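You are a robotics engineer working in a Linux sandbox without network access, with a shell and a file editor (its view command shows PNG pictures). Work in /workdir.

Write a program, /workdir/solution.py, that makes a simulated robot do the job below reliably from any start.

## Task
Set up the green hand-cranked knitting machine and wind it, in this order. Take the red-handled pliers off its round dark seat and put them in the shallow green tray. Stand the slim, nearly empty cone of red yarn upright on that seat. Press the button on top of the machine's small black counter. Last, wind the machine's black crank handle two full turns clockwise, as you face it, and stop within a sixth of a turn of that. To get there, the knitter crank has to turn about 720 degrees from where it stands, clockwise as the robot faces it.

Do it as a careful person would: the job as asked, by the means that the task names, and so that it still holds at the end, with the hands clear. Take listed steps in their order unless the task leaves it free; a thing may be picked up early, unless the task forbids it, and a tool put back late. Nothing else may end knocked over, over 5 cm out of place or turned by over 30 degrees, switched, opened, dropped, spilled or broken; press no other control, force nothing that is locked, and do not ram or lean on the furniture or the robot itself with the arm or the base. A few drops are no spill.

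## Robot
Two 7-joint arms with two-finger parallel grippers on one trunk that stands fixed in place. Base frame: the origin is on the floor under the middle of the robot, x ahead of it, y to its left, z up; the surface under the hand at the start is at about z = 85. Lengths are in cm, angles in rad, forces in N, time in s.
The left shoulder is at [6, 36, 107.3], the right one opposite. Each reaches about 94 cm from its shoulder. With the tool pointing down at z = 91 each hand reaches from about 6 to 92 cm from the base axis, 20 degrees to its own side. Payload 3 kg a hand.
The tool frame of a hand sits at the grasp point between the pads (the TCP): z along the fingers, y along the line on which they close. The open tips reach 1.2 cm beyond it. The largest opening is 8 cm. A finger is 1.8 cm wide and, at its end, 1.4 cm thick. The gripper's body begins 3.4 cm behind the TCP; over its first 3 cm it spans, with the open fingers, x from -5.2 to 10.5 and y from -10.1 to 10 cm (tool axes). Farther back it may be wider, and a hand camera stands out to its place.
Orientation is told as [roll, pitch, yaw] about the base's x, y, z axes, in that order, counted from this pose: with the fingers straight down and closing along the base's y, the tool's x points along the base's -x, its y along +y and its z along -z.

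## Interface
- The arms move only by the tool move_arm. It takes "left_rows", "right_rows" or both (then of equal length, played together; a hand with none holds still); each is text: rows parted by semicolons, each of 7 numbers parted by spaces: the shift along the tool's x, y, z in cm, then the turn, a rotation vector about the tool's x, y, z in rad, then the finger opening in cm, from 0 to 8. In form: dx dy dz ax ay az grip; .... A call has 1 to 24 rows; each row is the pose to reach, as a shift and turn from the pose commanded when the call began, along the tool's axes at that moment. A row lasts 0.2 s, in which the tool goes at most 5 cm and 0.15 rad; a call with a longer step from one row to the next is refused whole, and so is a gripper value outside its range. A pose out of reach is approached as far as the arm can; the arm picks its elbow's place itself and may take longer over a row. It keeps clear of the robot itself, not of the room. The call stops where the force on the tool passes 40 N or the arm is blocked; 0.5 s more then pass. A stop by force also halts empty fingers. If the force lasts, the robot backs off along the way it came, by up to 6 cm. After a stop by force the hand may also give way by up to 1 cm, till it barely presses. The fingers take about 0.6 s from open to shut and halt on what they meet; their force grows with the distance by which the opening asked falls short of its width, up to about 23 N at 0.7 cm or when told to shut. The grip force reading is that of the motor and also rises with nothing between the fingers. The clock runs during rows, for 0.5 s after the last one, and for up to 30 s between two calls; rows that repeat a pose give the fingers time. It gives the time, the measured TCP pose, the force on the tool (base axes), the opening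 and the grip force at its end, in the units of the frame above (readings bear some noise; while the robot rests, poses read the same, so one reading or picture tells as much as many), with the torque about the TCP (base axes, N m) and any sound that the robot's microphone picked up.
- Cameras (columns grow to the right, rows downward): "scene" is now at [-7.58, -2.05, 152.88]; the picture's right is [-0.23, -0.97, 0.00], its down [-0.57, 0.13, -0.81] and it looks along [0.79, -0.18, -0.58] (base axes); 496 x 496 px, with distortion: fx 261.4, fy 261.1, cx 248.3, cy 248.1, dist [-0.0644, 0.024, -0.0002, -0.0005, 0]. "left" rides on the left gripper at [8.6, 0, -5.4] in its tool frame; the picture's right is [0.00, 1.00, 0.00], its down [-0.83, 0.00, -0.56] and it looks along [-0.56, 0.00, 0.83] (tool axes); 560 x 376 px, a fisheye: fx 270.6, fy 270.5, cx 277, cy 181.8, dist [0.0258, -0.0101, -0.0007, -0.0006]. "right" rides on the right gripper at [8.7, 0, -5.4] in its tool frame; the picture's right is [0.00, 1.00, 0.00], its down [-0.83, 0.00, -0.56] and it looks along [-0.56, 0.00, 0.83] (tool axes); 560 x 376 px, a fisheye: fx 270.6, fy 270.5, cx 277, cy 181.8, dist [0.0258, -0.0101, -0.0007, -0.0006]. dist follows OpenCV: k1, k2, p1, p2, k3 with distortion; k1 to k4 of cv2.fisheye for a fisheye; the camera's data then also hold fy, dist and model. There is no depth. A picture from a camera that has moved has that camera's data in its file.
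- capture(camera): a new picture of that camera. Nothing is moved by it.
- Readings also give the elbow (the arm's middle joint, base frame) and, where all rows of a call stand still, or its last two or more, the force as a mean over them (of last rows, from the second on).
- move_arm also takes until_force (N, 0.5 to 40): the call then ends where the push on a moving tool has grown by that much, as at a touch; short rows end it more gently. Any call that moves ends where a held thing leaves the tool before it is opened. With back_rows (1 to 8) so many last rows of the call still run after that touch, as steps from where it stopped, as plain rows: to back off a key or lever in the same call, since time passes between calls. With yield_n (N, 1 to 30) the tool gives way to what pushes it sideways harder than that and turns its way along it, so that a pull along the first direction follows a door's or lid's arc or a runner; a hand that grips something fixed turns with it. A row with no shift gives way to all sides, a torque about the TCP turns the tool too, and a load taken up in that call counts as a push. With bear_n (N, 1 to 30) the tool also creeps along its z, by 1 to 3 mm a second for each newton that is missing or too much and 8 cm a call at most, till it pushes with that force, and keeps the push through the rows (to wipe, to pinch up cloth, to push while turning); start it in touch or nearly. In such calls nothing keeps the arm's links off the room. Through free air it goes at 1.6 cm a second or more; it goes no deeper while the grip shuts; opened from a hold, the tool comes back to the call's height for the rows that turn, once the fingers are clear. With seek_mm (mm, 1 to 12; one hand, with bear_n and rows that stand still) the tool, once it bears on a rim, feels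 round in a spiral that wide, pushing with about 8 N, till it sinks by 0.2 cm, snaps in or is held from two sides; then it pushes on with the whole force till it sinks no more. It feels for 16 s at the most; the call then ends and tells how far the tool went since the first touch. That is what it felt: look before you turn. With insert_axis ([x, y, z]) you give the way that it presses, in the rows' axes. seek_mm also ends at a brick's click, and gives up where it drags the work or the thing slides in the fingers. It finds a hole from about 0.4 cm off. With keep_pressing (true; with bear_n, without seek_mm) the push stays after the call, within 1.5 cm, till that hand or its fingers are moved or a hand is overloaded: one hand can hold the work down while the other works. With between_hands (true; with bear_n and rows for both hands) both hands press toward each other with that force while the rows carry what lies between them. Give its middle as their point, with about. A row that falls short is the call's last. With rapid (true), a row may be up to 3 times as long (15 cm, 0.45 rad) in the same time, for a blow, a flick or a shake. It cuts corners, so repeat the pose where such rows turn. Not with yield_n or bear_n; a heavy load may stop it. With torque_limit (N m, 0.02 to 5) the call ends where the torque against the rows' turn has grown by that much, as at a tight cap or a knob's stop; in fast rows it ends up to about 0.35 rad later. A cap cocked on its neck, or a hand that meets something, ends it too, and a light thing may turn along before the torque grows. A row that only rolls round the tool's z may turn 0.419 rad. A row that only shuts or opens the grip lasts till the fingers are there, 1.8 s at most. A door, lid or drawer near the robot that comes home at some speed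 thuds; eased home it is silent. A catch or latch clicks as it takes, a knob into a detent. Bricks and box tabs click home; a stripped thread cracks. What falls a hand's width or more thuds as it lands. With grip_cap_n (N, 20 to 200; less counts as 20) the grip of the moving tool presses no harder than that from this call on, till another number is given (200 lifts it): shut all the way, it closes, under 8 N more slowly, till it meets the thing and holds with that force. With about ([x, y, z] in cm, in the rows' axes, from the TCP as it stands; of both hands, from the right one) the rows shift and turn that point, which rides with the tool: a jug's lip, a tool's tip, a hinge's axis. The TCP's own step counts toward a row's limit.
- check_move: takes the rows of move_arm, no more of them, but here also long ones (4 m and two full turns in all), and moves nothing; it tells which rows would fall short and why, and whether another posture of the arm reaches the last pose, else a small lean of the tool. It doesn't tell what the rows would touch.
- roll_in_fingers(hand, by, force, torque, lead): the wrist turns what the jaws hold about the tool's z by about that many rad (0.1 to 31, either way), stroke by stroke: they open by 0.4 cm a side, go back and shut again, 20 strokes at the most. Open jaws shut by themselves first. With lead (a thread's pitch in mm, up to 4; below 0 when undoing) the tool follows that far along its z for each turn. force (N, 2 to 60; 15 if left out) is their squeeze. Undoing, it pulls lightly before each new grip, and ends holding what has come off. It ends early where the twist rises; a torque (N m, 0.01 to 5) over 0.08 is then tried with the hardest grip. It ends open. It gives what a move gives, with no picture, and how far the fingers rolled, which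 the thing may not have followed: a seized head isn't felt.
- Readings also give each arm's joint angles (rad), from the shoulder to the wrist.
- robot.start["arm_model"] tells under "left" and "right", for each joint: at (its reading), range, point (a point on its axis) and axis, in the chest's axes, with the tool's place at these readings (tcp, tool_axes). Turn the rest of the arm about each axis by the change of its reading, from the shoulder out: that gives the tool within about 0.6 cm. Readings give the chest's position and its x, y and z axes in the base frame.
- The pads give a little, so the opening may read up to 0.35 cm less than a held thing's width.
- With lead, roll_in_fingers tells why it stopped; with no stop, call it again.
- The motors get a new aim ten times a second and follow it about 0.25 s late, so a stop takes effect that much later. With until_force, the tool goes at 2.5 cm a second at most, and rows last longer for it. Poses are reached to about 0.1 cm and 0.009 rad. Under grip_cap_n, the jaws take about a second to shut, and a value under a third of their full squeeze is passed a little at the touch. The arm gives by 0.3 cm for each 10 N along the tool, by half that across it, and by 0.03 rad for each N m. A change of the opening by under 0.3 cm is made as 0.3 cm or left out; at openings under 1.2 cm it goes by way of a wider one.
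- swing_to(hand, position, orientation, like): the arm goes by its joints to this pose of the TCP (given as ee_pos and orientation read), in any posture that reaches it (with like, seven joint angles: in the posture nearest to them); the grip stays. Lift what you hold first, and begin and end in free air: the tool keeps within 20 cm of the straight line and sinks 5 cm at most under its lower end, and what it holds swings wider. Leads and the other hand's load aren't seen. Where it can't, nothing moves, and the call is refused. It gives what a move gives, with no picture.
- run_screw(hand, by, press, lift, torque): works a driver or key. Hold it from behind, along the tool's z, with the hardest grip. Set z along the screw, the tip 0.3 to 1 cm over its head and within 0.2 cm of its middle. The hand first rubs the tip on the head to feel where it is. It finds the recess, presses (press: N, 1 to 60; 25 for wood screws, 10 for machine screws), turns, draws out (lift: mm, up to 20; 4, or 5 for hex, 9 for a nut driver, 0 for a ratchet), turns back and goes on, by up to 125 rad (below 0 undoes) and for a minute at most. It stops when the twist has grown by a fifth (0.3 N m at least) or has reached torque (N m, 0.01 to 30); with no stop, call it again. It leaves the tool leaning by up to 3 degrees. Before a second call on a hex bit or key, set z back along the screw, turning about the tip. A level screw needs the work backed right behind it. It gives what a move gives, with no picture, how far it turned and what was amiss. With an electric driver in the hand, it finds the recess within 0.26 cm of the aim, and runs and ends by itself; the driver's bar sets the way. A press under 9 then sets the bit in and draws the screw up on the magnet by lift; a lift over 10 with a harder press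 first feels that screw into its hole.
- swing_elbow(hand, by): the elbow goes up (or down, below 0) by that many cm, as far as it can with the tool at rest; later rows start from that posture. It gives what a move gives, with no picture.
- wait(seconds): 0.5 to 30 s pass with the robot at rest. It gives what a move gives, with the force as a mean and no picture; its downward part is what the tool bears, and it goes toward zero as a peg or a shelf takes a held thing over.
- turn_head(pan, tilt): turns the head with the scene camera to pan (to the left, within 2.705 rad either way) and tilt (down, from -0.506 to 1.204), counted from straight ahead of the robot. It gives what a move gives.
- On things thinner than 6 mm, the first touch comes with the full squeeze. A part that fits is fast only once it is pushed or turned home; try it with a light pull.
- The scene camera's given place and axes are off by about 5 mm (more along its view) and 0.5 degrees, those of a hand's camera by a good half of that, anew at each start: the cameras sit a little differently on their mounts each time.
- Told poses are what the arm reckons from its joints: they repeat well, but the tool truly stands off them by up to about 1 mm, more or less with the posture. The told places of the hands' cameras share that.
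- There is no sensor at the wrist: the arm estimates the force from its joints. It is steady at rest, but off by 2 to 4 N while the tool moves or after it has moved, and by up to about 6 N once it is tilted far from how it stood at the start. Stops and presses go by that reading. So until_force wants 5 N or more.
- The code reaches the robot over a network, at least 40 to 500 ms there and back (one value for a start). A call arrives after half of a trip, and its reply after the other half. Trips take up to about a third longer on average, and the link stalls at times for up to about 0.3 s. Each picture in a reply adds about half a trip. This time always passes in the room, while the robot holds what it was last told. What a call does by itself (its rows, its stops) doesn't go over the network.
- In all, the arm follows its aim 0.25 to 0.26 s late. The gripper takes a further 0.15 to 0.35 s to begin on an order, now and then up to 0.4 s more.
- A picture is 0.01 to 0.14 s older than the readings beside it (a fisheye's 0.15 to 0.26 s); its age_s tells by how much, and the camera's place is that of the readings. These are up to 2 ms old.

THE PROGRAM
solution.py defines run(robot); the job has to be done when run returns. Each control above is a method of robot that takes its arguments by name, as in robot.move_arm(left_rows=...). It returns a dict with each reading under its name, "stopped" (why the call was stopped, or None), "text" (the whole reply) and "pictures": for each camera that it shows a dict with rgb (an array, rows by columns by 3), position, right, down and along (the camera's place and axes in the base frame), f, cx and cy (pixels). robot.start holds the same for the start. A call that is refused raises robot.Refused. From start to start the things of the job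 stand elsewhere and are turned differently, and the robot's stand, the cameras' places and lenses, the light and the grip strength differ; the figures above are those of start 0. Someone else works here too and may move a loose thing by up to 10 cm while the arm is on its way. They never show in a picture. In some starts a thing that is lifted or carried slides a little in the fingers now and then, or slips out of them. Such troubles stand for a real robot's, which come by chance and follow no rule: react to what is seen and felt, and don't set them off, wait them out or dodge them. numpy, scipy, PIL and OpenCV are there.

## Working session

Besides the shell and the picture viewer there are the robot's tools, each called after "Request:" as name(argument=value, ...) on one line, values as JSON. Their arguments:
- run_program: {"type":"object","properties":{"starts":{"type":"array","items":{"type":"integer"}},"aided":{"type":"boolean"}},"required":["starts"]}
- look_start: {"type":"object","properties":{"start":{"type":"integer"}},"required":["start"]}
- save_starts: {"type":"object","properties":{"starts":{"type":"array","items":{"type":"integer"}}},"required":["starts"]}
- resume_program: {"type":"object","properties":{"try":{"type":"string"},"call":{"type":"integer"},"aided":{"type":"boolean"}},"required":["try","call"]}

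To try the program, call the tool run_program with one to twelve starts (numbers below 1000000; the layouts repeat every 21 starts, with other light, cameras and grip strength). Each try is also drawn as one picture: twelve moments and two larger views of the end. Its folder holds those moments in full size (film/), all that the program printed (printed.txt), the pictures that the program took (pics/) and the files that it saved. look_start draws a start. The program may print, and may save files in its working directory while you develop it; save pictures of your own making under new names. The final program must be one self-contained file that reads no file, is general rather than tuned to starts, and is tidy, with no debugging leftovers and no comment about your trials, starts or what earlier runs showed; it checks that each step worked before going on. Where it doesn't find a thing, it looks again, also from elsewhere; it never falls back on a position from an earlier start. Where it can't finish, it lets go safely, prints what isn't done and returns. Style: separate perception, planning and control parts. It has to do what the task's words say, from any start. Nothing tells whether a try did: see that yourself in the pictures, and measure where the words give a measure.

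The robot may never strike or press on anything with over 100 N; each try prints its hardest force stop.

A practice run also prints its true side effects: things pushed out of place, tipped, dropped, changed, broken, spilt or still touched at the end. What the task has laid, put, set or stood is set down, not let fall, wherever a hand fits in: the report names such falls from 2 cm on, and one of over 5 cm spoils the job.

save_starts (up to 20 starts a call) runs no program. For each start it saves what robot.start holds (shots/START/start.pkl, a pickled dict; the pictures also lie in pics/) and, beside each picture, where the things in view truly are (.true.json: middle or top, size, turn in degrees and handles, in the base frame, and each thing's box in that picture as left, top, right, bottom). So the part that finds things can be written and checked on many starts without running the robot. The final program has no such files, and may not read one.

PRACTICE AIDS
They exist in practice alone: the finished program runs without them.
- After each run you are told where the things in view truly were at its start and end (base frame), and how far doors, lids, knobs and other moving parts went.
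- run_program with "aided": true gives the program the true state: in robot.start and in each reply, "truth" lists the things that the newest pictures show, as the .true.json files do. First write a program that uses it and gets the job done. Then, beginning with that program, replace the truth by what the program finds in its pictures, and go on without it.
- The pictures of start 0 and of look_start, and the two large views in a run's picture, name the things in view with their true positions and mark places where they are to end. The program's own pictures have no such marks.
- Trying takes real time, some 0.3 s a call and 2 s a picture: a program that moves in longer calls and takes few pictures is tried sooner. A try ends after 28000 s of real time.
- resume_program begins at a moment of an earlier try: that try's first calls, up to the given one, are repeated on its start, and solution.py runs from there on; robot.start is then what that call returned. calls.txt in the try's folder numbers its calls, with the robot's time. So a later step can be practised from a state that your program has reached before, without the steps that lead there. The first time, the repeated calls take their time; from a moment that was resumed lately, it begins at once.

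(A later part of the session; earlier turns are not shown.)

Request:
run_program(starts=[208,209,210,211,212,213,214,215,216,217,218,219])

```text
start 208: the program ran to its end; ended at 283 s after 146 calls; force stops 0; side effects: none; picture: runs/066_start208/film.png
truly, at the start (base frame, cm): pliers middle [78.0, -14.9, 87.9], turned -171.0 degrees; passed sample tray top [35.1, 15.7, 85.4], turned -105.0 degrees; nearly empty cone middle [42.0, -44.2, 93.7], turned -175.0 degrees; knitter supply seat top [76.0, -15.0, 87.1], turned -90.0 degrees; knitter zero button middle [64.0, -28.5, 91.6], slid to -0.0 (shut 0.0, open 0.4); knitter crank middle [57.8, -42.0, 99.0], turned to 0.0 degrees (shut 0.0, open 360.0); knitter cam ring middle [77.0, -42.1, 110.3], turned to 0.0 degrees (shut 0.0, open 360.0); wax ring middle [39.0, -32.0, 85.8], turned 90.0 degrees
truly, at the end (base frame, cm): pliers middle [33.8, 15.5, 86.2], turned -132.0 degrees; passed sample tray top [35.1, 15.7, 85.4], turned -105.0 degrees; nearly empty cone middle [75.9, -14.9, 95.8], turned -129.0 degrees; knitter supply seat top [76.0, -15.0, 87.1], turned -90.0 degrees; knitter zero button middle [64.0, -28.5, 91.6], slid to -0.0 (shut 0.0, open 0.4); knitter crank middle [57.8, -41.9, 99.0], turned to 720.9 degrees (shut 0.0, open 360.0); hand winder platter middle [63.0, 35.5, 98.7], turned to 0.0 degrees (shut 0.0, open 360.0); hand winder crank middle [51.7, 35.5, 90.2], turned to 0.0 degrees (shut 0.0, open 360.0)
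truly, parts that move: knitter zero button slides from 0 (shut) to 4 (open) mm: -0 at the start, -0 to 4 on the way, -0 at the end; knitter crank turns from 0 (shut) to 360 (open) degrees: 0 at the start, 0 to 720.9 on the way, 720.9 at the end; knitter cam ring turns from 0 (shut) to 360 (open) degrees: 0 at the start, 0 to 0 on the way, 0 at the end; hand winder platter turns from 0 (shut) to 360 (open) degrees: 0 at the start, 0 to 0 on the way, 0 at the end; hand winder crank turns from 0 (shut) to 360 (open) degrees: 0 at the start, 0 to 0 on the way, 0 at the end; guides drawer slides from 0 (shut) to 360 (open) mm: 0 at the start, 0 to 0 on the way, 0 at the end

start 209: the program ran to its end; ended at 296 s after 141 calls; force stops 0; side effects: none; picture: runs/066_start209/film.png
truly, at the start (base frame, cm): pliers middle [85.1, 1.8, 87.9], turned -99.0 degrees; passed sample tray top [59.7, 15.2, 85.4], turned -4.0 degrees; nearly empty cone middle [66.4, -13.9, 93.7], turned -36.0 degrees; knitter supply seat top [86.0, 0.0, 87.1], turned -90.0 degrees; knitter zero button middle [74.0, -13.5, 91.6], slid to -0.0 (shut 0.0, open 0.4); knitter crank middle [67.8, -27.0, 99.0], turned to 0.0 degrees (shut 0.0, open 360.0); passed sample tray middle [59.7, 15.2, 86.7], turned -4.0 degrees; knitter cam ring middle [87.0, -27.2, 110.3], turned to 0.0 degrees (shut 0.0, open 360.0); wax ring middle [44.0, -13.5, 85.8], turned 90.0 degrees
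truly, at the end (base frame, cm): pliers middle [59.5, 13.6, 86.2], turned -32.0 degrees; passed sample tray top [59.7, 15.2, 85.4], turned -4.0 degrees; nearly empty cone middle [86.1, 0.3, 95.8], turned -36.0 degrees; knitter supply seat top [86.0, 0.0, 87.1], turned -90.0 degrees; knitter zero button middle [74.0, -13.5, 91.6], slid to -0.0 (shut 0.0, open 0.4); knitter crank middle [67.8, -26.8, 99.0], turned to 722.2 degrees (shut 0.0, open 360.0)
truly, parts that move: knitter zero button slides from 0 (shut) to 4 (open) mm: -0 at the start, -0 to 4 on the way, -0 at the end; knitter crank turns from 0 (shut) to 360 (open) degrees: 0 at the start, 0 to 722.2 on the way, 722.2 at the end; knitter cam ring turns from 0 (shut) to 360 (open) degrees: 0 at the start, 0 to 0 on the way, 0 at the end; guides drawer slides from 0 (shut) to 360 (open) mm: 0 at the start, 0 to 0 on the way, 0 at the end; hand winder platter turns from 0 (shut) to 360 (open) degrees: 0 at the start, 0 to 0 on the way, 0 at the end; hand winder crank turns from 0 (shut) to 360 (open) degrees: 0 at the start, 0 to 0 on the way, 0 at the end

start 210: the program ran to its end; ended at 218 s after 128 calls; force stops 0; side effects: none; picture: runs/066_start210/film.png
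truly, at the start (base frame, cm): pliers middle [85.5, 1.6, 87.9], turned 19.0 degrees; passed sample tray top [56.7, 8.8, 85.4], turned 82.0 degrees; nearly empty cone middle [49.8, -40.9, 93.7], turned 80.0 degrees; knitter supply seat top [86.0, 0.0, 87.1], turned -90.0 degrees; knitter zero button middle [74.0, -13.5, 91.6], slid to -0.0 (shut 0.0, open 0.4); knitter crank middle [67.8, -27.0, 99.0], turned to 0.0 degrees (shut 0.0, open 360.0); passed sample tray middle [56.7, 8.8, 86.7], turned 82.0 degrees; wax ring middle [44.0, -29.5, 85.8], turned 90.0 degrees; knitter cam ring middle [87.0, -27.1, 110.3], turned to 0.0 degrees (shut 0.0, open 360.0)
truly, at the end (base frame, cm): pliers middle [58.2, 8.7, 86.2], turned 55.0 degrees; passed sample tray top [56.7, 8.8, 85.4], turned 82.0 degrees; nearly empty cone middle [85.9, -0.1, 95.8], turned 110.0 degrees; knitter supply seat top [86.0, 0.0, 87.1], turned -90.0 degrees; knitter zero button middle [74.0, -13.5, 91.6], slid to -0.0 (shut 0.0, open 0.4); knitter crank middle [67.8, -27.2, 99.0], turned to 717.3 degrees (shut 0.0, open 360.0)
truly, parts that move: knitter zero button slides from 0 (shut) to 4 (open) mm: -0 at the start, -0 to 4 on the way, -0 at the end; knitter crank turns from 0 (shut) to 360 (open) degrees: 0 at the start, 0 to 717.3 on the way, 717.3 at the end; knitter cam ring turns from 0 (shut) to 360 (open) degrees: 0 at the start, 0 to 0 on the way, 0 at the end; hand winder platter turns from 0 (shut) to 360 (open) degrees: 0 at the start, 0 to 0 on the way, 0 at the end; hand winder crank turns from 0 (shut) to 360 (open) degrees: 0 at the start, 0 to 0 on the way, 0 at the end; guides drawer slides from 0 (shut) to 360 (open) mm: 0 at the start, 0 to 0 on the way, 0 at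 the end

start 211: the program ran to its end; ended at 245 s after 139 calls; force stops 0; side effects: none; picture: runs/066_start211/film.png
truly, at the start (base frame, cm): pliers middle [92.3, 9.8, 87.9], turned -138.0 degrees; passed sample tray top [71.8, 32.0, 85.4], turned -88.0 degrees; nearly empty cone middle [58.5, -5.0, 93.7], turned -87.0 degrees; knitter supply seat top [91.0, 10.0, 87.1], turned -90.0 degrees; knitter zero button middle [79.0, -3.5, 91.6], slid to -0.0 (shut 0.0, open 0.4); knitter crank middle [72.8, -17.0, 99.0], turned to 0.0 degrees (shut 0.0, open 360.0); knitter cam ring middle [92.0, -17.2, 110.3], turned to 0.0 degrees (shut 0.0, open 360.0)
truly, at the end (base frame, cm): pliers middle [70.7, 32.0, 86.2], turned -88.0 degrees; passed sample tray top [71.8, 32.0, 85.4], turned -88.0 degrees; nearly empty cone middle [91.1, 10.1, 95.8], turned -26.0 degrees; knitter supply seat top [91.0, 10.0, 87.1], turned -90.0 degrees; knitter zero button middle [79.0, -3.5, 91.6], slid to -0.0 (shut 0.0, open 0.4); knitter crank middle [72.8, -17.1, 99.0], turned to 719.1 degrees (shut 0.0, open 360.0)
truly, parts that move: knitter zero button slides from 0 (shut) to 4 (open) mm: -0 at the start, -0 to 4 on the way, -0 at the end; knitter crank turns from 0 (shut) to 360 (open) degrees: 0 at the start, 0 to 719.1 on the way, 719.1 at the end; knitter cam ring turns from 0 (shut) to 360 (open) degrees: 0 at the start, 0 to 0 on the way, 0 at the end; guides drawer slides from 0 (shut) to 360 (open) mm: 0 at the start, 0 to 0 on the way, 0 at the end; hand winder platter turns from 0 (shut) to 360 (open) degrees: 0 at the start, 0 to 0 on the way, 0 at the end; hand winder crank turns from 0 (shut) to 360 (open) degrees: 0 at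 the start, 0 to 0 on the way, 0 at the end

start 212: the program ran to its end; ended at 204 s after 118 calls; force stops 0; side effects: none; picture: runs/066_start212/film.png
truly, at the start (base frame, cm): pliers middle [84.8, 24.3, 87.9], turned 117.0 degrees; passed sample tray top [49.2, 65.3, 85.4], turned -10.0 degrees; nearly empty cone middle [60.4, 23.7, 93.7], turned -39.0 degrees; knitter supply seat top [86.0, 25.0, 87.1], turned -90.0 degrees; knitter zero button middle [74.0, 11.5, 91.6], slid to -0.0 (shut 0.0, open 0.4); knitter crank middle [67.8, -2.0, 99.0], turned to 0.0 degrees (shut 0.0, open 360.0); wax ring middle [44.0, 22.8, 85.8], turned 90.0 degrees; knitter cam ring middle [87.0, -2.1, 110.3], turned to 0.0 degrees (shut 0.0, open 360.0)
truly, at the end (base frame, cm): pliers middle [49.5, 66.8, 86.2], turned 143.0 degrees; passed sample tray top [49.2, 65.3, 85.4], turned -10.0 degrees; nearly empty cone middle [85.1, 25.1, 95.8], turned -11.0 degrees; knitter supply seat top [86.0, 25.0, 87.1], turned -90.0 degrees; knitter zero button middle [74.0, 11.5, 91.6], slid to -0.0 (shut 0.0, open 0.4); knitter crank middle [67.8, -2.1, 99.0], turned to 718.4 degrees (shut 0.0, open 360.0)
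truly, parts that move: knitter zero button slides from 0 (shut) to 4 (open) mm: -0 at the start, -0 to 4 on the way, -0 at the end; knitter crank turns from 0 (shut) to 360 (open) degrees: 0 at the start, 0 to 718.4 on the way, 718.4 at the end; knitter cam ring turns from 0 (shut) to 360 (open) degrees: 0 at the start, 0 to 0 on the way, 0 at the end; guides drawer slides from 0 (shut) to 360 (open) mm: 0 at the start, 0 to 0 on the way, 0 at the end; hand winder crank turns from 0 (shut) to 360 (open) degrees: 0 at the start, 0 to 0 on the way, 0 at the end; hand winder platter turns from 0 (shut) to 360 (open) degrees: 0 at the start, 0 to 0 on the way, 0 at the end

start 213: the program ran to its end; ended at 329 s after 164 calls; force stops 0; side effects: none; picture: runs/066_start213/film.png
truly, at the start (base frame, cm): pliers middle [96.8, 25.1, 87.9], turned 90.0 degrees; passed sample tray top [73.0, 48.8, 85.4], turned -179.0 degrees; nearly empty cone middle [63.8, 3.4, 93.7], turned 28.0 degrees; knitter supply seat top [96.0, 25.0, 87.1], turned -90.0 degrees; knitter zero button middle [84.0, 11.5, 91.6], slid to -0.0 (shut 0.0, open 0.4); knitter crank middle [77.8, -2.0, 99.0], turned to 0.0 degrees (shut 0.0, open 360.0); wax ring middle [54.0, 3.5, 85.8], turned 90.0 degrees; knitter cam ring middle [97.0, -2.1, 110.3], turned to 0.0 degrees (shut 0.0, open 360.0)
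truly, at the end (base frame, cm): pliers middle [73.0, 50.4, 86.2], turned 154.0 degrees; passed sample tray top [73.0, 48.8, 85.4], turned -179.0 degrees; nearly empty cone middle [95.9, 24.7, 95.8], turned 102.0 degrees; knitter supply seat top [96.0, 25.0, 87.1], turned -90.0 degrees; knitter zero button middle [84.0, 11.5, 91.6], slid to -0.0 (shut 0.0, open 0.4); knitter crank middle [77.8, -1.9, 99.0], turned to 720.5 degrees (shut 0.0, open 360.0)
truly, parts that move: knitter zero button slides from 0 (shut) to 4 (open) mm: -0 at the start, -0 to 4 on the way, -0 at the end; knitter crank turns from 0 (shut) to 360 (open) degrees: 0 at the start, 0 to 720.5 on the way, 720.5 at the end; knitter cam ring turns from 0 (shut) to 360 (open) degrees: 0 at the start, 0 to 0 on the way, 0 at the end; guides drawer slides from 0 (shut) to 360 (open) mm: 0 at the start, 0 to 0 on the way, 0 at the end; hand winder crank turns from 0 (shut) to 360 (open) degrees: 0 at the start, 0 to 0 on the way, 0 at the end; hand winder platter turns from 0 (shut) to 360 (open) degrees: 0 at the start, 0 to 0 on the way, 0 at the end

start 214: the program ran to its end; ended at 374 s after 251 calls; force stops 0; side effects: none; picture: runs/066_start214/film.png
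truly, at the start (base frame, cm): pliers middle [77.7, -13.9, 87.9], turned 76.0 degrees; passed sample tray top [34.5, -7.5, 85.4], turned 52.0 degrees; nearly empty cone middle [34.4, -47.6, 93.7], turned 149.0 degrees; knitter supply seat top [76.0, -15.0, 87.1], turned -90.0 degrees; knitter zero button middle [64.0, -28.5, 91.6], slid to -0.0 (shut 0.0, open 0.4); knitter crank middle [57.8, -42.0, 99.0], turned to 0.0 degrees (shut 0.0, open 360.0); knitter cam ring middle [77.0, -42.2, 110.3], turned to 0.0 degrees (shut 0.0, open 360.0); hand winder platter middle [63.0, 35.5, 98.7], turned to 0.0 degrees (shut 0.0, open 360.0); wax ring middle [34.0, -36.3, 85.8], turned 90.0 degrees; passed sample tray middle [34.5, -7.5, 86.7], turned 52.0 degrees
truly, at the end (base frame, cm): pliers middle [35.4, -7.3, 86.2], turned 78.0 degrees; passed sample tray top [34.5, -7.5, 85.4], turned 52.0 degrees; nearly empty cone middle [76.3, -16.4, 95.8], turned -117.0 degrees; knitter supply seat top [76.0, -15.0, 87.1], turned -90.0 degrees; knitter zero button middle [64.0, -28.5, 91.6], slid to -0.0 (shut 0.0, open 0.4); knitter crank middle [57.8, -41.8, 99.0], turned to 723.0 degrees (shut 0.0, open 360.0); hand winder platter middle [63.0, 35.5, 98.7], turned to 0.0 degrees (shut 0.0, open 360.0); wax ring middle [34.0, -36.3, 85.8], turned 90.0 degrees; hand winder crank middle [51.7, 35.5, 90.2], turned to 0.0 degrees (shut 0.0, open 360.0)
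truly, parts that move: knitter zero button slides from 0 (shut) to 4 (open) mm: -0 at the start, -0 to 4 on the way, -0 at the end; knitter crank turns from 0 (shut) to 360 (open) degrees: 0 at the start, 0 to 723 on the way, 723 at the end; knitter cam ring turns from 0 (shut) to 360 (open) degrees: 0 at the start, 0 to 0 on the way, 0 at the end; hand winder platter turns from 0 (shut) to 360 (open) degrees: 0 at the start, 0 to 0 on the way, 0 at the end; hand winder crank turns from 0 (shut) to 360 (open) degrees: 0 at the start, 0 to 0 on the way, 0 at the end; guides drawer slides from 0 (shut) to 360 (open) mm: 0 at the start, 0 to 0 on the way, 0 at the end

start 215: the program ran to its end; ended at 241 s after 123 calls; force stops 0; side effects: none; picture: runs/066_start215/film.png
truly, at the start (base frame, cm): pliers middle [81.7, -5.3, 87.9], turned -127.0 degrees; passed sample tray top [43.6, 32.7, 85.4], turned 122.0 degrees; nearly empty cone middle [60.4, -5.2, 93.7], turned 12.0 degrees; knitter supply seat top [81.0, -5.0, 87.1], turned -90.0 degrees; knitter zero button middle [69.0, -18.5, 91.6], slid to -0.0 (shut 0.0, open 0.4); knitter crank middle [62.8, -32.0, 99.0], turned to 0.0 degrees (shut 0.0, open 360.0); hand winder platter middle [68.0, 45.5, 98.7], turned to 0.0 degrees (shut 0.0, open 360.0); passed sample tray middle [43.6, 32.7, 86.7], turned 122.0 degrees; hand winder crank middle [56.7, 45.5, 90.2], turned to 0.0 degrees (shut 0.0, open 360.0); knitter cam ring middle [82.0, -32.2, 110.3], turned to 0.0 degrees (shut 0.0, open 360.0); wax ring middle [39.0, -5.1, 85.8], turned 90.0 degrees
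truly, at the end (base frame, cm): pliers middle [44.1, 32.1, 86.2], turned -32.0 degrees; passed sample tray top [43.6, 32.7, 85.4], turned 122.0 degrees; nearly empty cone middle [81.6, -5.9, 95.8], turned 42.0 degrees; knitter supply seat top [81.0, -5.0, 87.1], turned -90.0 degrees; knitter zero button middle [69.0, -18.5, 91.6], slid to -0.0 (shut 0.0, open 0.4); knitter crank middle [62.8, -31.8, 99.0], turned to 721.9 degrees (shut 0.0, open 360.0); hand winder crank middle [56.7, 45.5, 90.2], turned to 0.0 degrees (shut 0.0, open 360.0)
truly, parts that move: knitter zero button slides from 0 (shut) to 4 (open) mm: -0 at the start, -0 to 4 on the way, -0 at the end; knitter crank turns from 0 (shut) to 360 (open) degrees: 0 at the start, 0 to 721.9 on the way, 721.9 at the end; hand winder platter turns from 0 (shut) to 360 (open) degrees: 0 at the start, 0 to 0 on the way, 0 at the end; hand winder crank turns from 0 (shut) to 360 (open) degrees: 0 at the start, 0 to 0 on the way, 0 at the end; knitter cam ring turns from 0 (shut) to 360 (open) degrees: 0 at the start, 0 to 0 on the way, 0 at the end; guides drawer slides from 0 (shut) to 360 (open) mm: 0 at the start, 0 to 0 on the way, 0 at the end

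start 216: the program ran to its end; ended at 220 s after 118 calls; force stops 0; side effects: none; picture: runs/066_start216/film.png
truly, at the start (base frame, cm): pliers middle [79.7, -1.1, 87.9], turned 106.0 degrees; passed sample tray top [46.3, 16.1, 85.4], turned 88.0 degrees; nearly empty cone middle [60.8, -6.8, 93.7], turned 95.0 degrees; knitter supply seat top [81.0, 0.0, 87.1], turned -90.0 degrees; knitter zero button middle [69.0, -13.5, 91.6], slid to -0.0 (shut 0.0, open 0.4); knitter crank middle [62.8, -27.0, 99.0], turned to 0.0 degrees (shut 0.0, open 360.0); knitter cam ring middle [82.0, -27.1, 110.3], turned to 0.0 degrees (shut 0.0, open 360.0); passed sample tray middle [46.3, 16.1, 86.7], turned 88.0 degrees; wax ring middle [39.0, -24.8, 85.8], turned 90.0 degrees
truly, at the end (base frame, cm): pliers middle [46.9, 16.3, 86.2], turned 88.0 degrees; passed sample tray top [46.3, 16.1, 85.4], turned 88.0 degrees; nearly empty cone middle [80.7, 0.5, 95.8], turned 97.0 degrees; knitter supply seat top [81.0, 0.0, 87.1], turned -90.0 degrees; knitter zero button middle [69.0, -13.5, 91.6], slid to -0.0 (shut 0.0, open 0.4); knitter crank middle [62.8, -26.8, 99.0], turned to 721.9 degrees (shut 0.0, open 360.0); hand winder crank middle [56.7, 50.5, 90.2], turned to 0.0 degrees (shut 0.0, open 360.0); hand winder platter middle [68.0, 50.5, 98.7], turned to 0.0 degrees (shut 0.0, open 360.0)
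truly, parts that move: knitter zero button slides from 0 (shut) to 4 (open) mm: -0 at the start, -0 to 4 on the way, -0 at the end; knitter crank turns from 0 (shut) to 360 (open) degrees: 0 at the start, 0 to 721.9 on the way, 721.9 at the end; knitter cam ring turns from 0 (shut) to 360 (open) degrees: 0 at the start, 0 to 0 on the way, 0 at the end; hand winder platter turns from 0 (shut) to 360 (open) degrees: 0 at the start, 0 to 0 on the way, 0 at the end; hand winder crank turns from 0 (shut) to 360 (open) degrees: 0 at the start, 0 to 0 on the way, 0 at the end; guides drawer slides from 0 (shut) to 360 (open) mm: 0 at the start, 0 to 0 on the way, 0 at the end

start 217: the program ran to its end; ended at 238 s after 122 calls; force stops 0; side effects: none; picture: runs/066_start217/film.png
truly, at the start (base frame, cm): pliers middle [80.8, -20.7, 87.9], turned -93.0 degrees; passed sample tray top [45.4, 1.8, 85.4], turned 103.0 degrees; nearly empty cone middle [56.2, -32.5, 93.7], turned -92.0 degrees; knitter supply seat top [81.0, -20.0, 87.1], turned -90.0 degrees; knitter zero button middle [69.0, -33.5, 91.6], slid to -0.0 (shut 0.0, open 0.4); knitter crank middle [62.8, -47.0, 99.0], turned to 0.0 degrees (shut 0.0, open 360.0); passed sample tray middle [45.4, 1.8, 86.7], turned 103.0 degrees; wax ring middle [39.0, -33.7, 85.8], turned 90.0 degrees; hand winder platter middle [68.0, 30.5, 98.7], turned to 0.0 degrees (shut 0.0, open 360.0); knitter cam ring middle [82.0, -47.1, 110.3], turned to 0.0 degrees (shut 0.0, open 360.0); hand winder crank middle [56.7, 30.5, 90.2], turned to 0.0 degrees (shut 0.0, open 360.0)
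truly, at the end (base frame, cm): pliers middle [45.4, 1.5, 86.2], turned -49.0 degrees; passed sample tray top [45.4, 1.8, 85.4], turned 103.0 degrees; nearly empty cone middle [81.0, -19.8, 95.8], turned -62.0 degrees; knitter supply seat top [81.0, -20.0, 87.1], turned -90.0 degrees; knitter zero button middle [69.0, -33.5, 91.6], slid to -0.0 (shut 0.0, open 0.4); knitter crank middle [62.8, -47.2, 99.0], turned to 717.0 degrees (shut 0.0, open 360.0); yarn cone middle [44.0, 72.0, 93.7], turned -99.0 degrees
truly, parts that move: knitter zero button slides from 0 (shut) to 4 (open) mm: -0 at the start, -0 to 4 on the way, -0 at the end; knitter crank turns from 0 (shut) to 360 (open) degrees: 0 at the start, 0 to 717 on the way, 717 at the end; hand winder platter turns from 0 (shut) to 360 (open) degrees: 0 at the start, 0 to 0 on the way, 0 at the end; knitter cam ring turns from 0 (shut) to 360 (open) degrees: 0 at the start, 0 to 0 on the way, 0 at the end; hand winder crank turns from 0 (shut) to 360 (open) degrees: 0 at the start, 0 to 0 on the way, 0 at the end; guides drawer slides from 0 (shut) to 360 (open) mm: 0 at the start, 0 to 0 on the way, 0 at the end

start 218: the program ran to its end; ended at 223 s after 125 calls; force stops 0; side effects: none; picture: runs/066_start218/film.png
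truly, at the start (base frame, cm): pliers middle [78.7, -20.3, 87.9], turned -79.0 degrees; passed sample tray top [43.7, 0.2, 85.4], turned -52.0 degrees; nearly empty cone middle [50.3, -23.1, 93.7], turned -64.0 degrees; knitter supply seat top [81.0, -20.0, 87.1], turned -90.0 degrees; knitter zero button middle [69.0, -33.5, 91.6], slid to -0.0 (shut 0.0, open 0.4); knitter crank middle [62.8, -47.0, 99.0], turned to 0.0 degrees (shut 0.0, open 360.0); wax ring middle [39.0, -32.8, 85.8], turned 90.0 degrees; passed sample tray middle [43.7, 0.2, 86.7], turned -52.0 degrees; knitter cam ring middle [82.0, -47.1, 110.3], turned to 0.0 degrees (shut 0.0, open 360.0)
truly, at the end (base frame, cm): pliers middle [44.9, -0.3, 86.2], turned -25.0 degrees; passed sample tray top [43.7, 0.2, 85.4], turned -52.0 degrees; nearly empty cone middle [81.4, -20.3, 95.8], turned -50.0 degrees; knitter supply seat top [81.0, -20.0, 87.1], turned -90.0 degrees; knitter zero button middle [69.0, -33.5, 91.6], slid to -0.0 (shut 0.0, open 0.4); knitter crank middle [62.8, -47.1, 99.0], turned to 717.8 degrees (shut 0.0, open 360.0); yarn cone middle [44.0, 72.0, 93.7], turned -99.0 degrees
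truly, parts that move: knitter zero button slides from 0 (shut) to 4 (open) mm: -0 at the start, -0 to 4 on the way, -0 at the end; knitter crank turns from 0 (shut) to 360 (open) degrees: 0 at the start, 0 to 717.8 on the way, 717.8 at the end; knitter cam ring turns from 0 (shut) to 360 (open) degrees: 0 at the start, 0 to 0 on the way, 0 at the end; hand winder platter turns from 0 (shut) to 360 (open) degrees: 0 at the start, 0 to 0 on the way, 0 at the end; hand winder crank turns from 0 (shut) to 360 (open) degrees: 0 at the start, 0 to 0 on the way, 0 at the end; guides drawer slides from 0 (shut) to 360 (open) mm: 0 at the start, 0 to 0 on the way, 0 at the end

start 219: the program ran to its end; ended at 248 s after 120 calls; force stops 0; side effects: none; picture: runs/066_start219/film.png
truly, at the start (base frame, cm): pliers middle [78.1, 5.1, 87.9], turned -109.0 degrees; passed sample tray top [35.9, 31.2, 85.4], turned 49.0 degrees; nearly empty cone middle [38.1, 4.9, 93.7], turned 20.0 degrees; knitter supply seat top [76.0, 5.0, 87.1], turned -90.0 degrees; knitter zero button middle [64.0, -8.5, 91.6], slid to -0.0 (shut 0.0, open 0.4); knitter crank middle [57.8, -22.0, 99.0], turned to 0.0 degrees (shut 0.0, open 360.0); knitter cam ring middle [77.0, -22.2, 110.3], turned to 0.0 degrees (shut 0.0, open 360.0); wax ring middle [46.3, -12.0, 85.8], turned 90.0 degrees; passed sample tray middle [35.9, 31.2, 86.7], turned 49.0 degrees; hand winder platter middle [63.0, 55.5, 98.7], turned to 0.0 degrees (shut 0.0, open 360.0)
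truly, at the end (base frame, cm): pliers middle [36.3, 32.5, 86.2], turned 75.0 degrees; passed sample tray top [35.9, 31.2, 85.4], turned 49.0 degrees; nearly empty cone middle [76.0, 5.0, 95.8], turned 50.0 degrees; knitter supply seat top [76.0, 5.0, 87.1], turned -90.0 degrees; knitter zero button middle [64.0, -8.5, 91.6], slid to -0.0 (shut 0.0, open 0.4); knitter crank middle [57.8, -22.2, 99.0], turned to 717.7 degrees (shut 0.0, open 360.0); hand winder platter middle [63.0, 55.5, 98.7], turned to 0.0 degrees (shut 0.0, open 360.0); hand winder crank middle [51.7, 55.5, 90.2], turned to 0.0 degrees (shut 0.0, open 360.0)
truly, parts that move: knitter zero button slides from 0 (shut) to 4 (open) mm: -0 at the start, -0 to 4 on the way, -0 at the end; knitter crank turns from 0 (shut) to 360 (open) degrees: 0 at the start, 0 to 717.7 on the way, 717.7 at the end; knitter cam ring turns from 0 (shut) to 360 (open) degrees: 0 at the start, 0 to 0 on the way, 0 at the end; hand winder platter turns from 0 (shut) to 360 (open) degrees: 0 at the start, 0 to 0 on the way, 0 at the end; hand winder crank turns from 0 (shut) to 360 (open) degrees: 0 at the start, 0 to 0 on the way, 0 at the end; guides drawer slides from 0 (shut) to 360 (open) mm: 0 at the start, 0 to 0 on the way, 0 at the end
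```

```bash
cd /workdir && md5sum solution.py old/solution_066.py && wc -l solution.py && for d in runs/066_start*; do echo "== $d ($(wc -l < $d/calls.txt) calls)"; cat $d/printed.txt; done
```

```text
8f969dc357b76b9f0d66120d99e20f33  solution.py
8f969dc357b76b9f0d66120d99e20f33  old/solution_066.py
2267 solution.py
== runs/066_start208 (146 calls)
== runs/066_start209 (141 calls)
== runs/066_start210 (128 calls)
== runs/066_start211 (139 calls)
== runs/066_start212 (118 calls)
== runs/066_start213 (164 calls)
== runs/066_start214 (250 calls)
== runs/066_start215 (123 calls)
== runs/066_start216 (118 calls)
== runs/066_start217 (122 calls)
== runs/066_start218 (125 calls)
== runs/066_start219 (120 calls)
```

View /workdir/runs/066_start214/film.png

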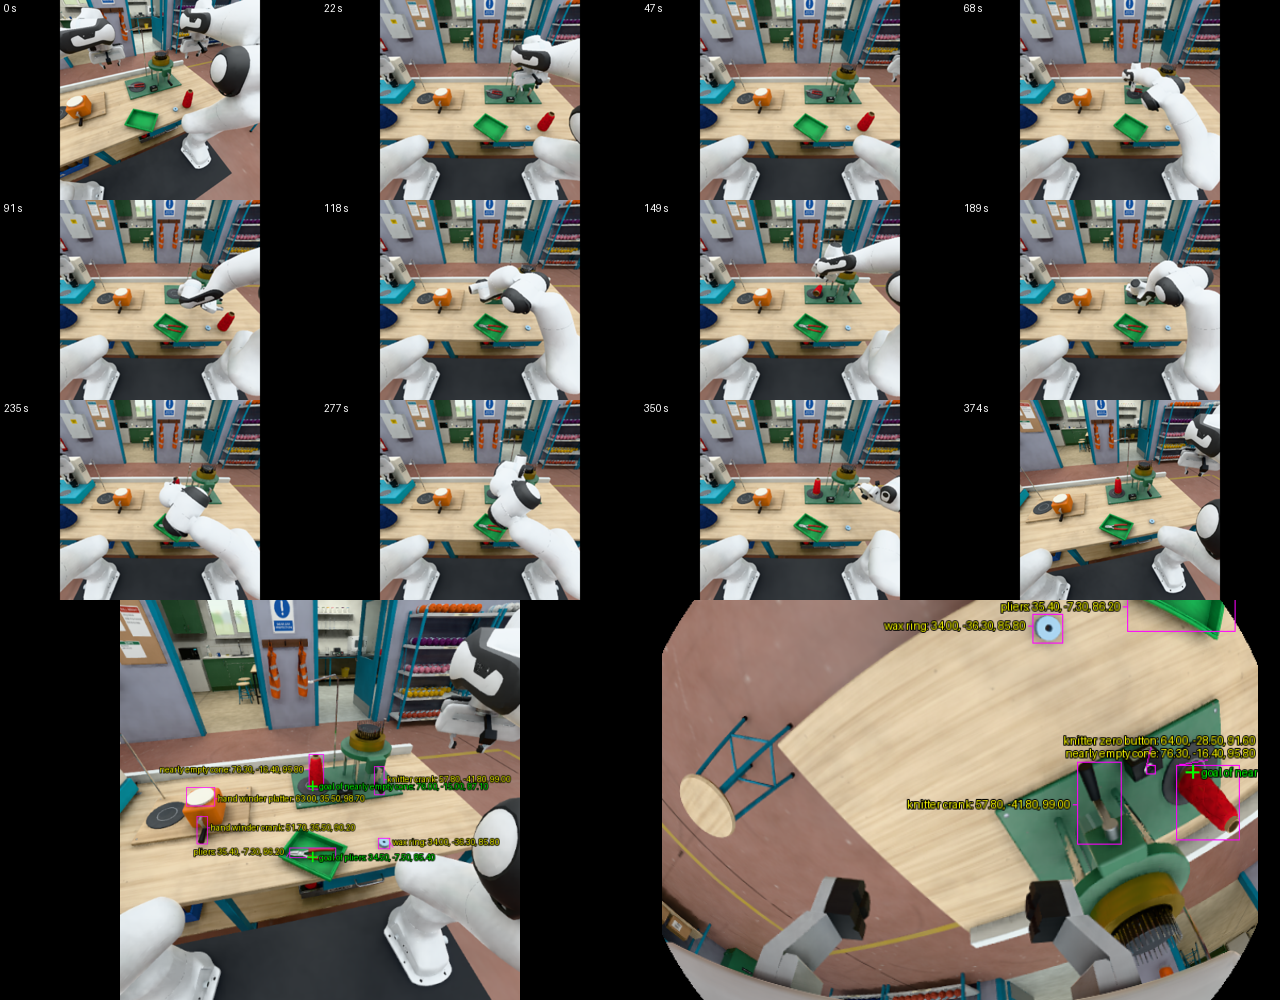

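```bash
cd /workdir && ls runs/066_start214 runs/066_start214/film runs/066_start214/pics | head -150; sed -n 55,110p runs/066_start214/calls.txt | cut -c1-260
```

```text
runs/066_start214:
calls.txt
film
film.png
pics
printed.txt
solution.py

runs/066_start214/film:
00_0s.png
01_22s.png
02_47s.png
03_68s.png
04_91s.png
05_118s.png
06_149s.png
07_189s.png
08_235s.png
09_277s.png
10_350s.png
11_374s.png

runs/066_start214/pics:
000_left.json
000_left.png
000_right.json
000_right.png
000_scene.json
000_scene.png
009_scene.json
009_scene.png
011_right.json
011_right.png
016_right.json
016_right.png
027_left.json
027_left.png
041_right.json
041_right.png
043_right.json
043_right.png
048_right.json
048_right.png
052_right.json
052_right.png
055_right.json
055_right.png
063_right.json
063_right.png
069_right.json
069_right.png
071_right.json
071_right.png
077_right.json
077_right.png
081_right.json
081_right.png
083_right.json
083_right.png
085_right.json
085_right.png
088_right.json
088_right.png
090_right.json
090_right.png
092_right.json
092_right.png
095_right.json
095_right.png
097_right.json
097_right.png
103_right.json
103_right.png
106_right.json
106_right.png
110_right.json
110_right.png
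112_right.json
112_right.png
114_right.json
114_right.png
117_right.json
117_right.png
120_right.json
120_right.png
122_right.json
122_right.png
125_right.json
125_right.png
128_right.json
128_right.png
131_right.json
131_right.png
136_right.json
136_right.png
138_right.json
138_right.png
140_right.json
140_right.png
145_right.json
145_right.png
147_right.json
147_right.png
150_right.json
150_right.png
154_right.json
154_right.png
156_right.json
156_right.png
158_right.json
158_right.png
161_right.json
161_right.png
163_right.json
163_right.png
174_right.json
174_right.png
177_right.json
177_right.png
179_right.json
179_right.png
185_right.json
185_right.png
187_right.json
187_right.png
189_right.json
189_right.png
191_right.json
191_right.png
194_right.json
194_right.png
196_right.json
196_right.png
198_right.json
198_right.png
200_right.json
200_right.png
202_right.json
202_right.png
204_right.json
204_right.png
206_right.json
206_right.png
213_right.json
213_right.png
221_right.json
221_right.png
244_right.json
244_right.png
249_right.json
55 90.8 s capture
56 92.5 s move_arm
57 92.5 s capture
58 96.6 s move_arm
59 99.0 s move_arm
60 100.2 s move_arm
61 101.5 s move_arm
62 101.6 s capture
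63 103.5 s move_arm
64 104.6 s wait
65 104.7 s capture
66 106.7 s move_arm
67 106.7 s capture
68 108.6 s move_arm
69 108.7 s capture
70 110.5 s move_arm
71 110.6 s capture
72 112.5 s move_arm
73 112.6 s capture
74 115.3 s move_arm
75 115.4 s capture
76 117.8 s move_arm
77 117.9 s capture
78 119.4 s move_arm
79 119.5 s capture
80 121.1 s move_arm
81 122.4 s move_arm
82 123.8 s move_arm
83 126.2 s move_arm
84 126.3 s capture
85 128.1 s swing_to
86 129.5 s swing_to
87 129.6 s capture
88 132.3 s swing_to
89 133.1 s move_arm
90 133.1 s capture
91 134.5 s move_arm
92 134.6 s capture
93 136.8 s move_arm
94 136.8 s capture
95 138.7 s swing_to
96 139.5 s move_arm
97 139.6 s capture
98 140.9 s move_arm
99 141.0 s capture
100 143.1 s move_arm
101 143.2 s capture
102 145.8 s swing_to
103 146.6 s move_arm
104 146.7 s capture
105 148.9 s move_arm
106 149.0 s capture
107 150.9 s swing_to
108 152.4 s swing_to
109 152.5 s capture
110 154.7 s swing_to
```

View /workdir/runs/066_start208/film.png

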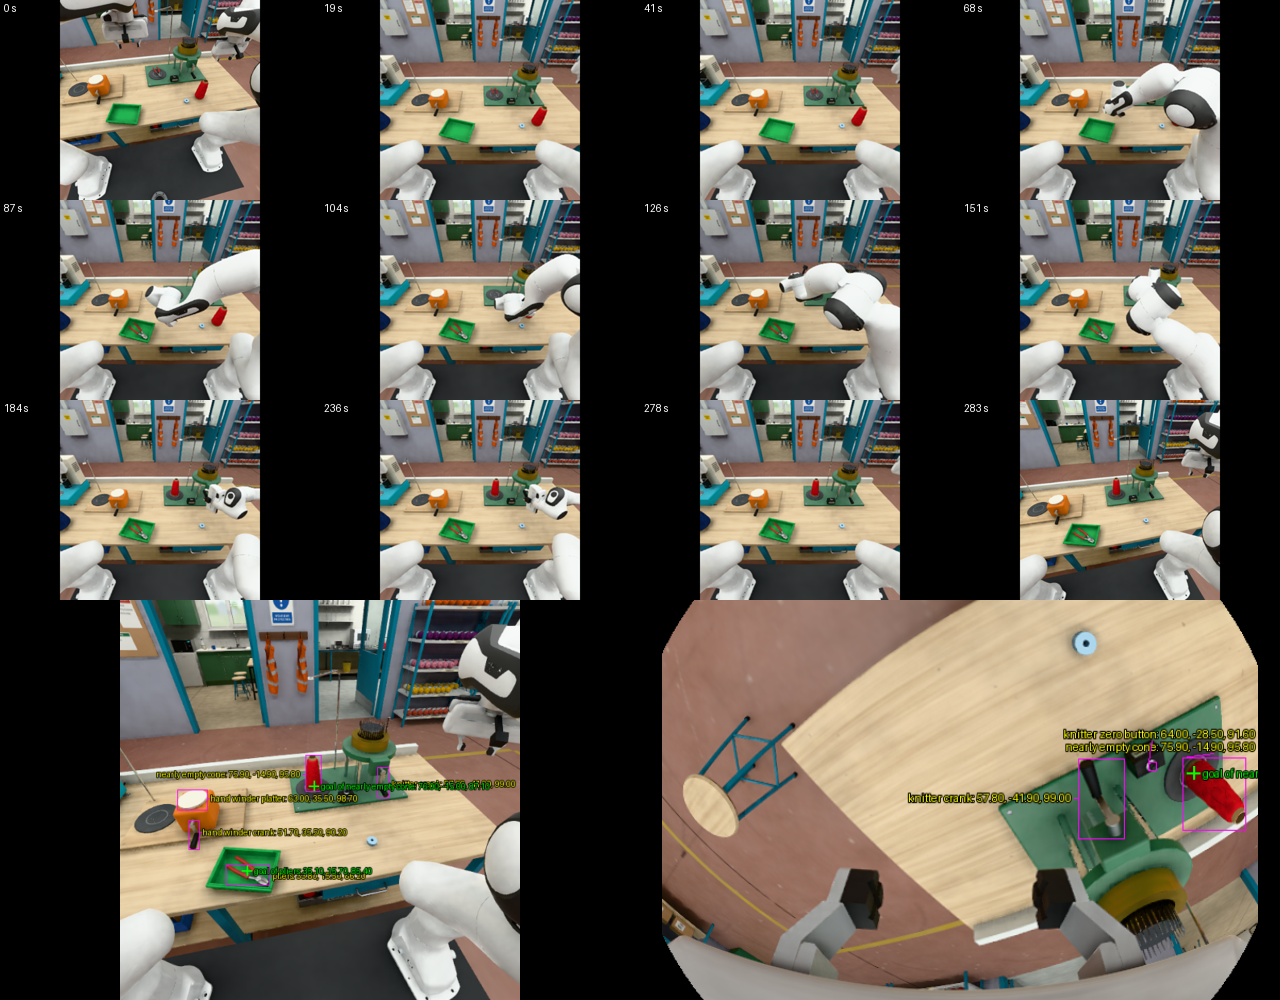

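```bash
cd /workdir && for d in runs/066_start*; do echo "== $d"; grep -n -i -E "left the|slip|thud|stopp|fell|lost|block" $d/calls.txt | cut -c1-240; done; ls dev
```

```text
== runs/066_start208
== runs/066_start209
== runs/066_start210
== runs/066_start211
== runs/066_start212
== runs/066_start213
== runs/066_start214
== runs/066_start215
== runs/066_start216
== runs/066_start217
== runs/066_start218
== runs/066_start219
brief.sh
btn.py
c1.png
c2.png
cal.py
cal2.py
calls.sh
cam.py
cases.py
col.py
crop.py
ctl.py
dbg.py
dims.py
drop_cone.py
drop_pliers.py
e1.py
e2.py
e3.py
ed.py
ev1.py
ev2.py
g1.py
g2.py
gr.py
held.py
held2.py
held3.py
held4.py
held5.py
held6.py
inhand.py
kin.py
kin0.py
last.py
lean.py
lean2.py
lean3.py
lean4.py
lean5.py
lib.py
lifts.py
lip.py
log.sh
lying.py
m_left_0.png
m_left_1.png
m_left_2.png
m_right_0.png
m_right_1.png
m_right_2.png
m_scene_0.png
m_scene_1.png
m_scene_2.png
mont.py
ortho.py
ov1.py
part.sh
pics.py
pinch.py
pl1.py
pl10.py
pl11.py
pl12.py
pl2.py
pl3.py
pl4.py
pl5.py
pl6.py
pl7.py
pl8.py
pl9.py
pp1.py
re121.py
re39.py
re40.py
re41.py
res.py
rim.py
sheet.py
show.py
side.py
slips.py
story.sh
t1.py
t2.py
t3.py
t4.py
t5.py
tab2.py
tc.py
tidy.py
tile.py
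tp.py
tr1.py
tr2.py
x.py
y.py
```

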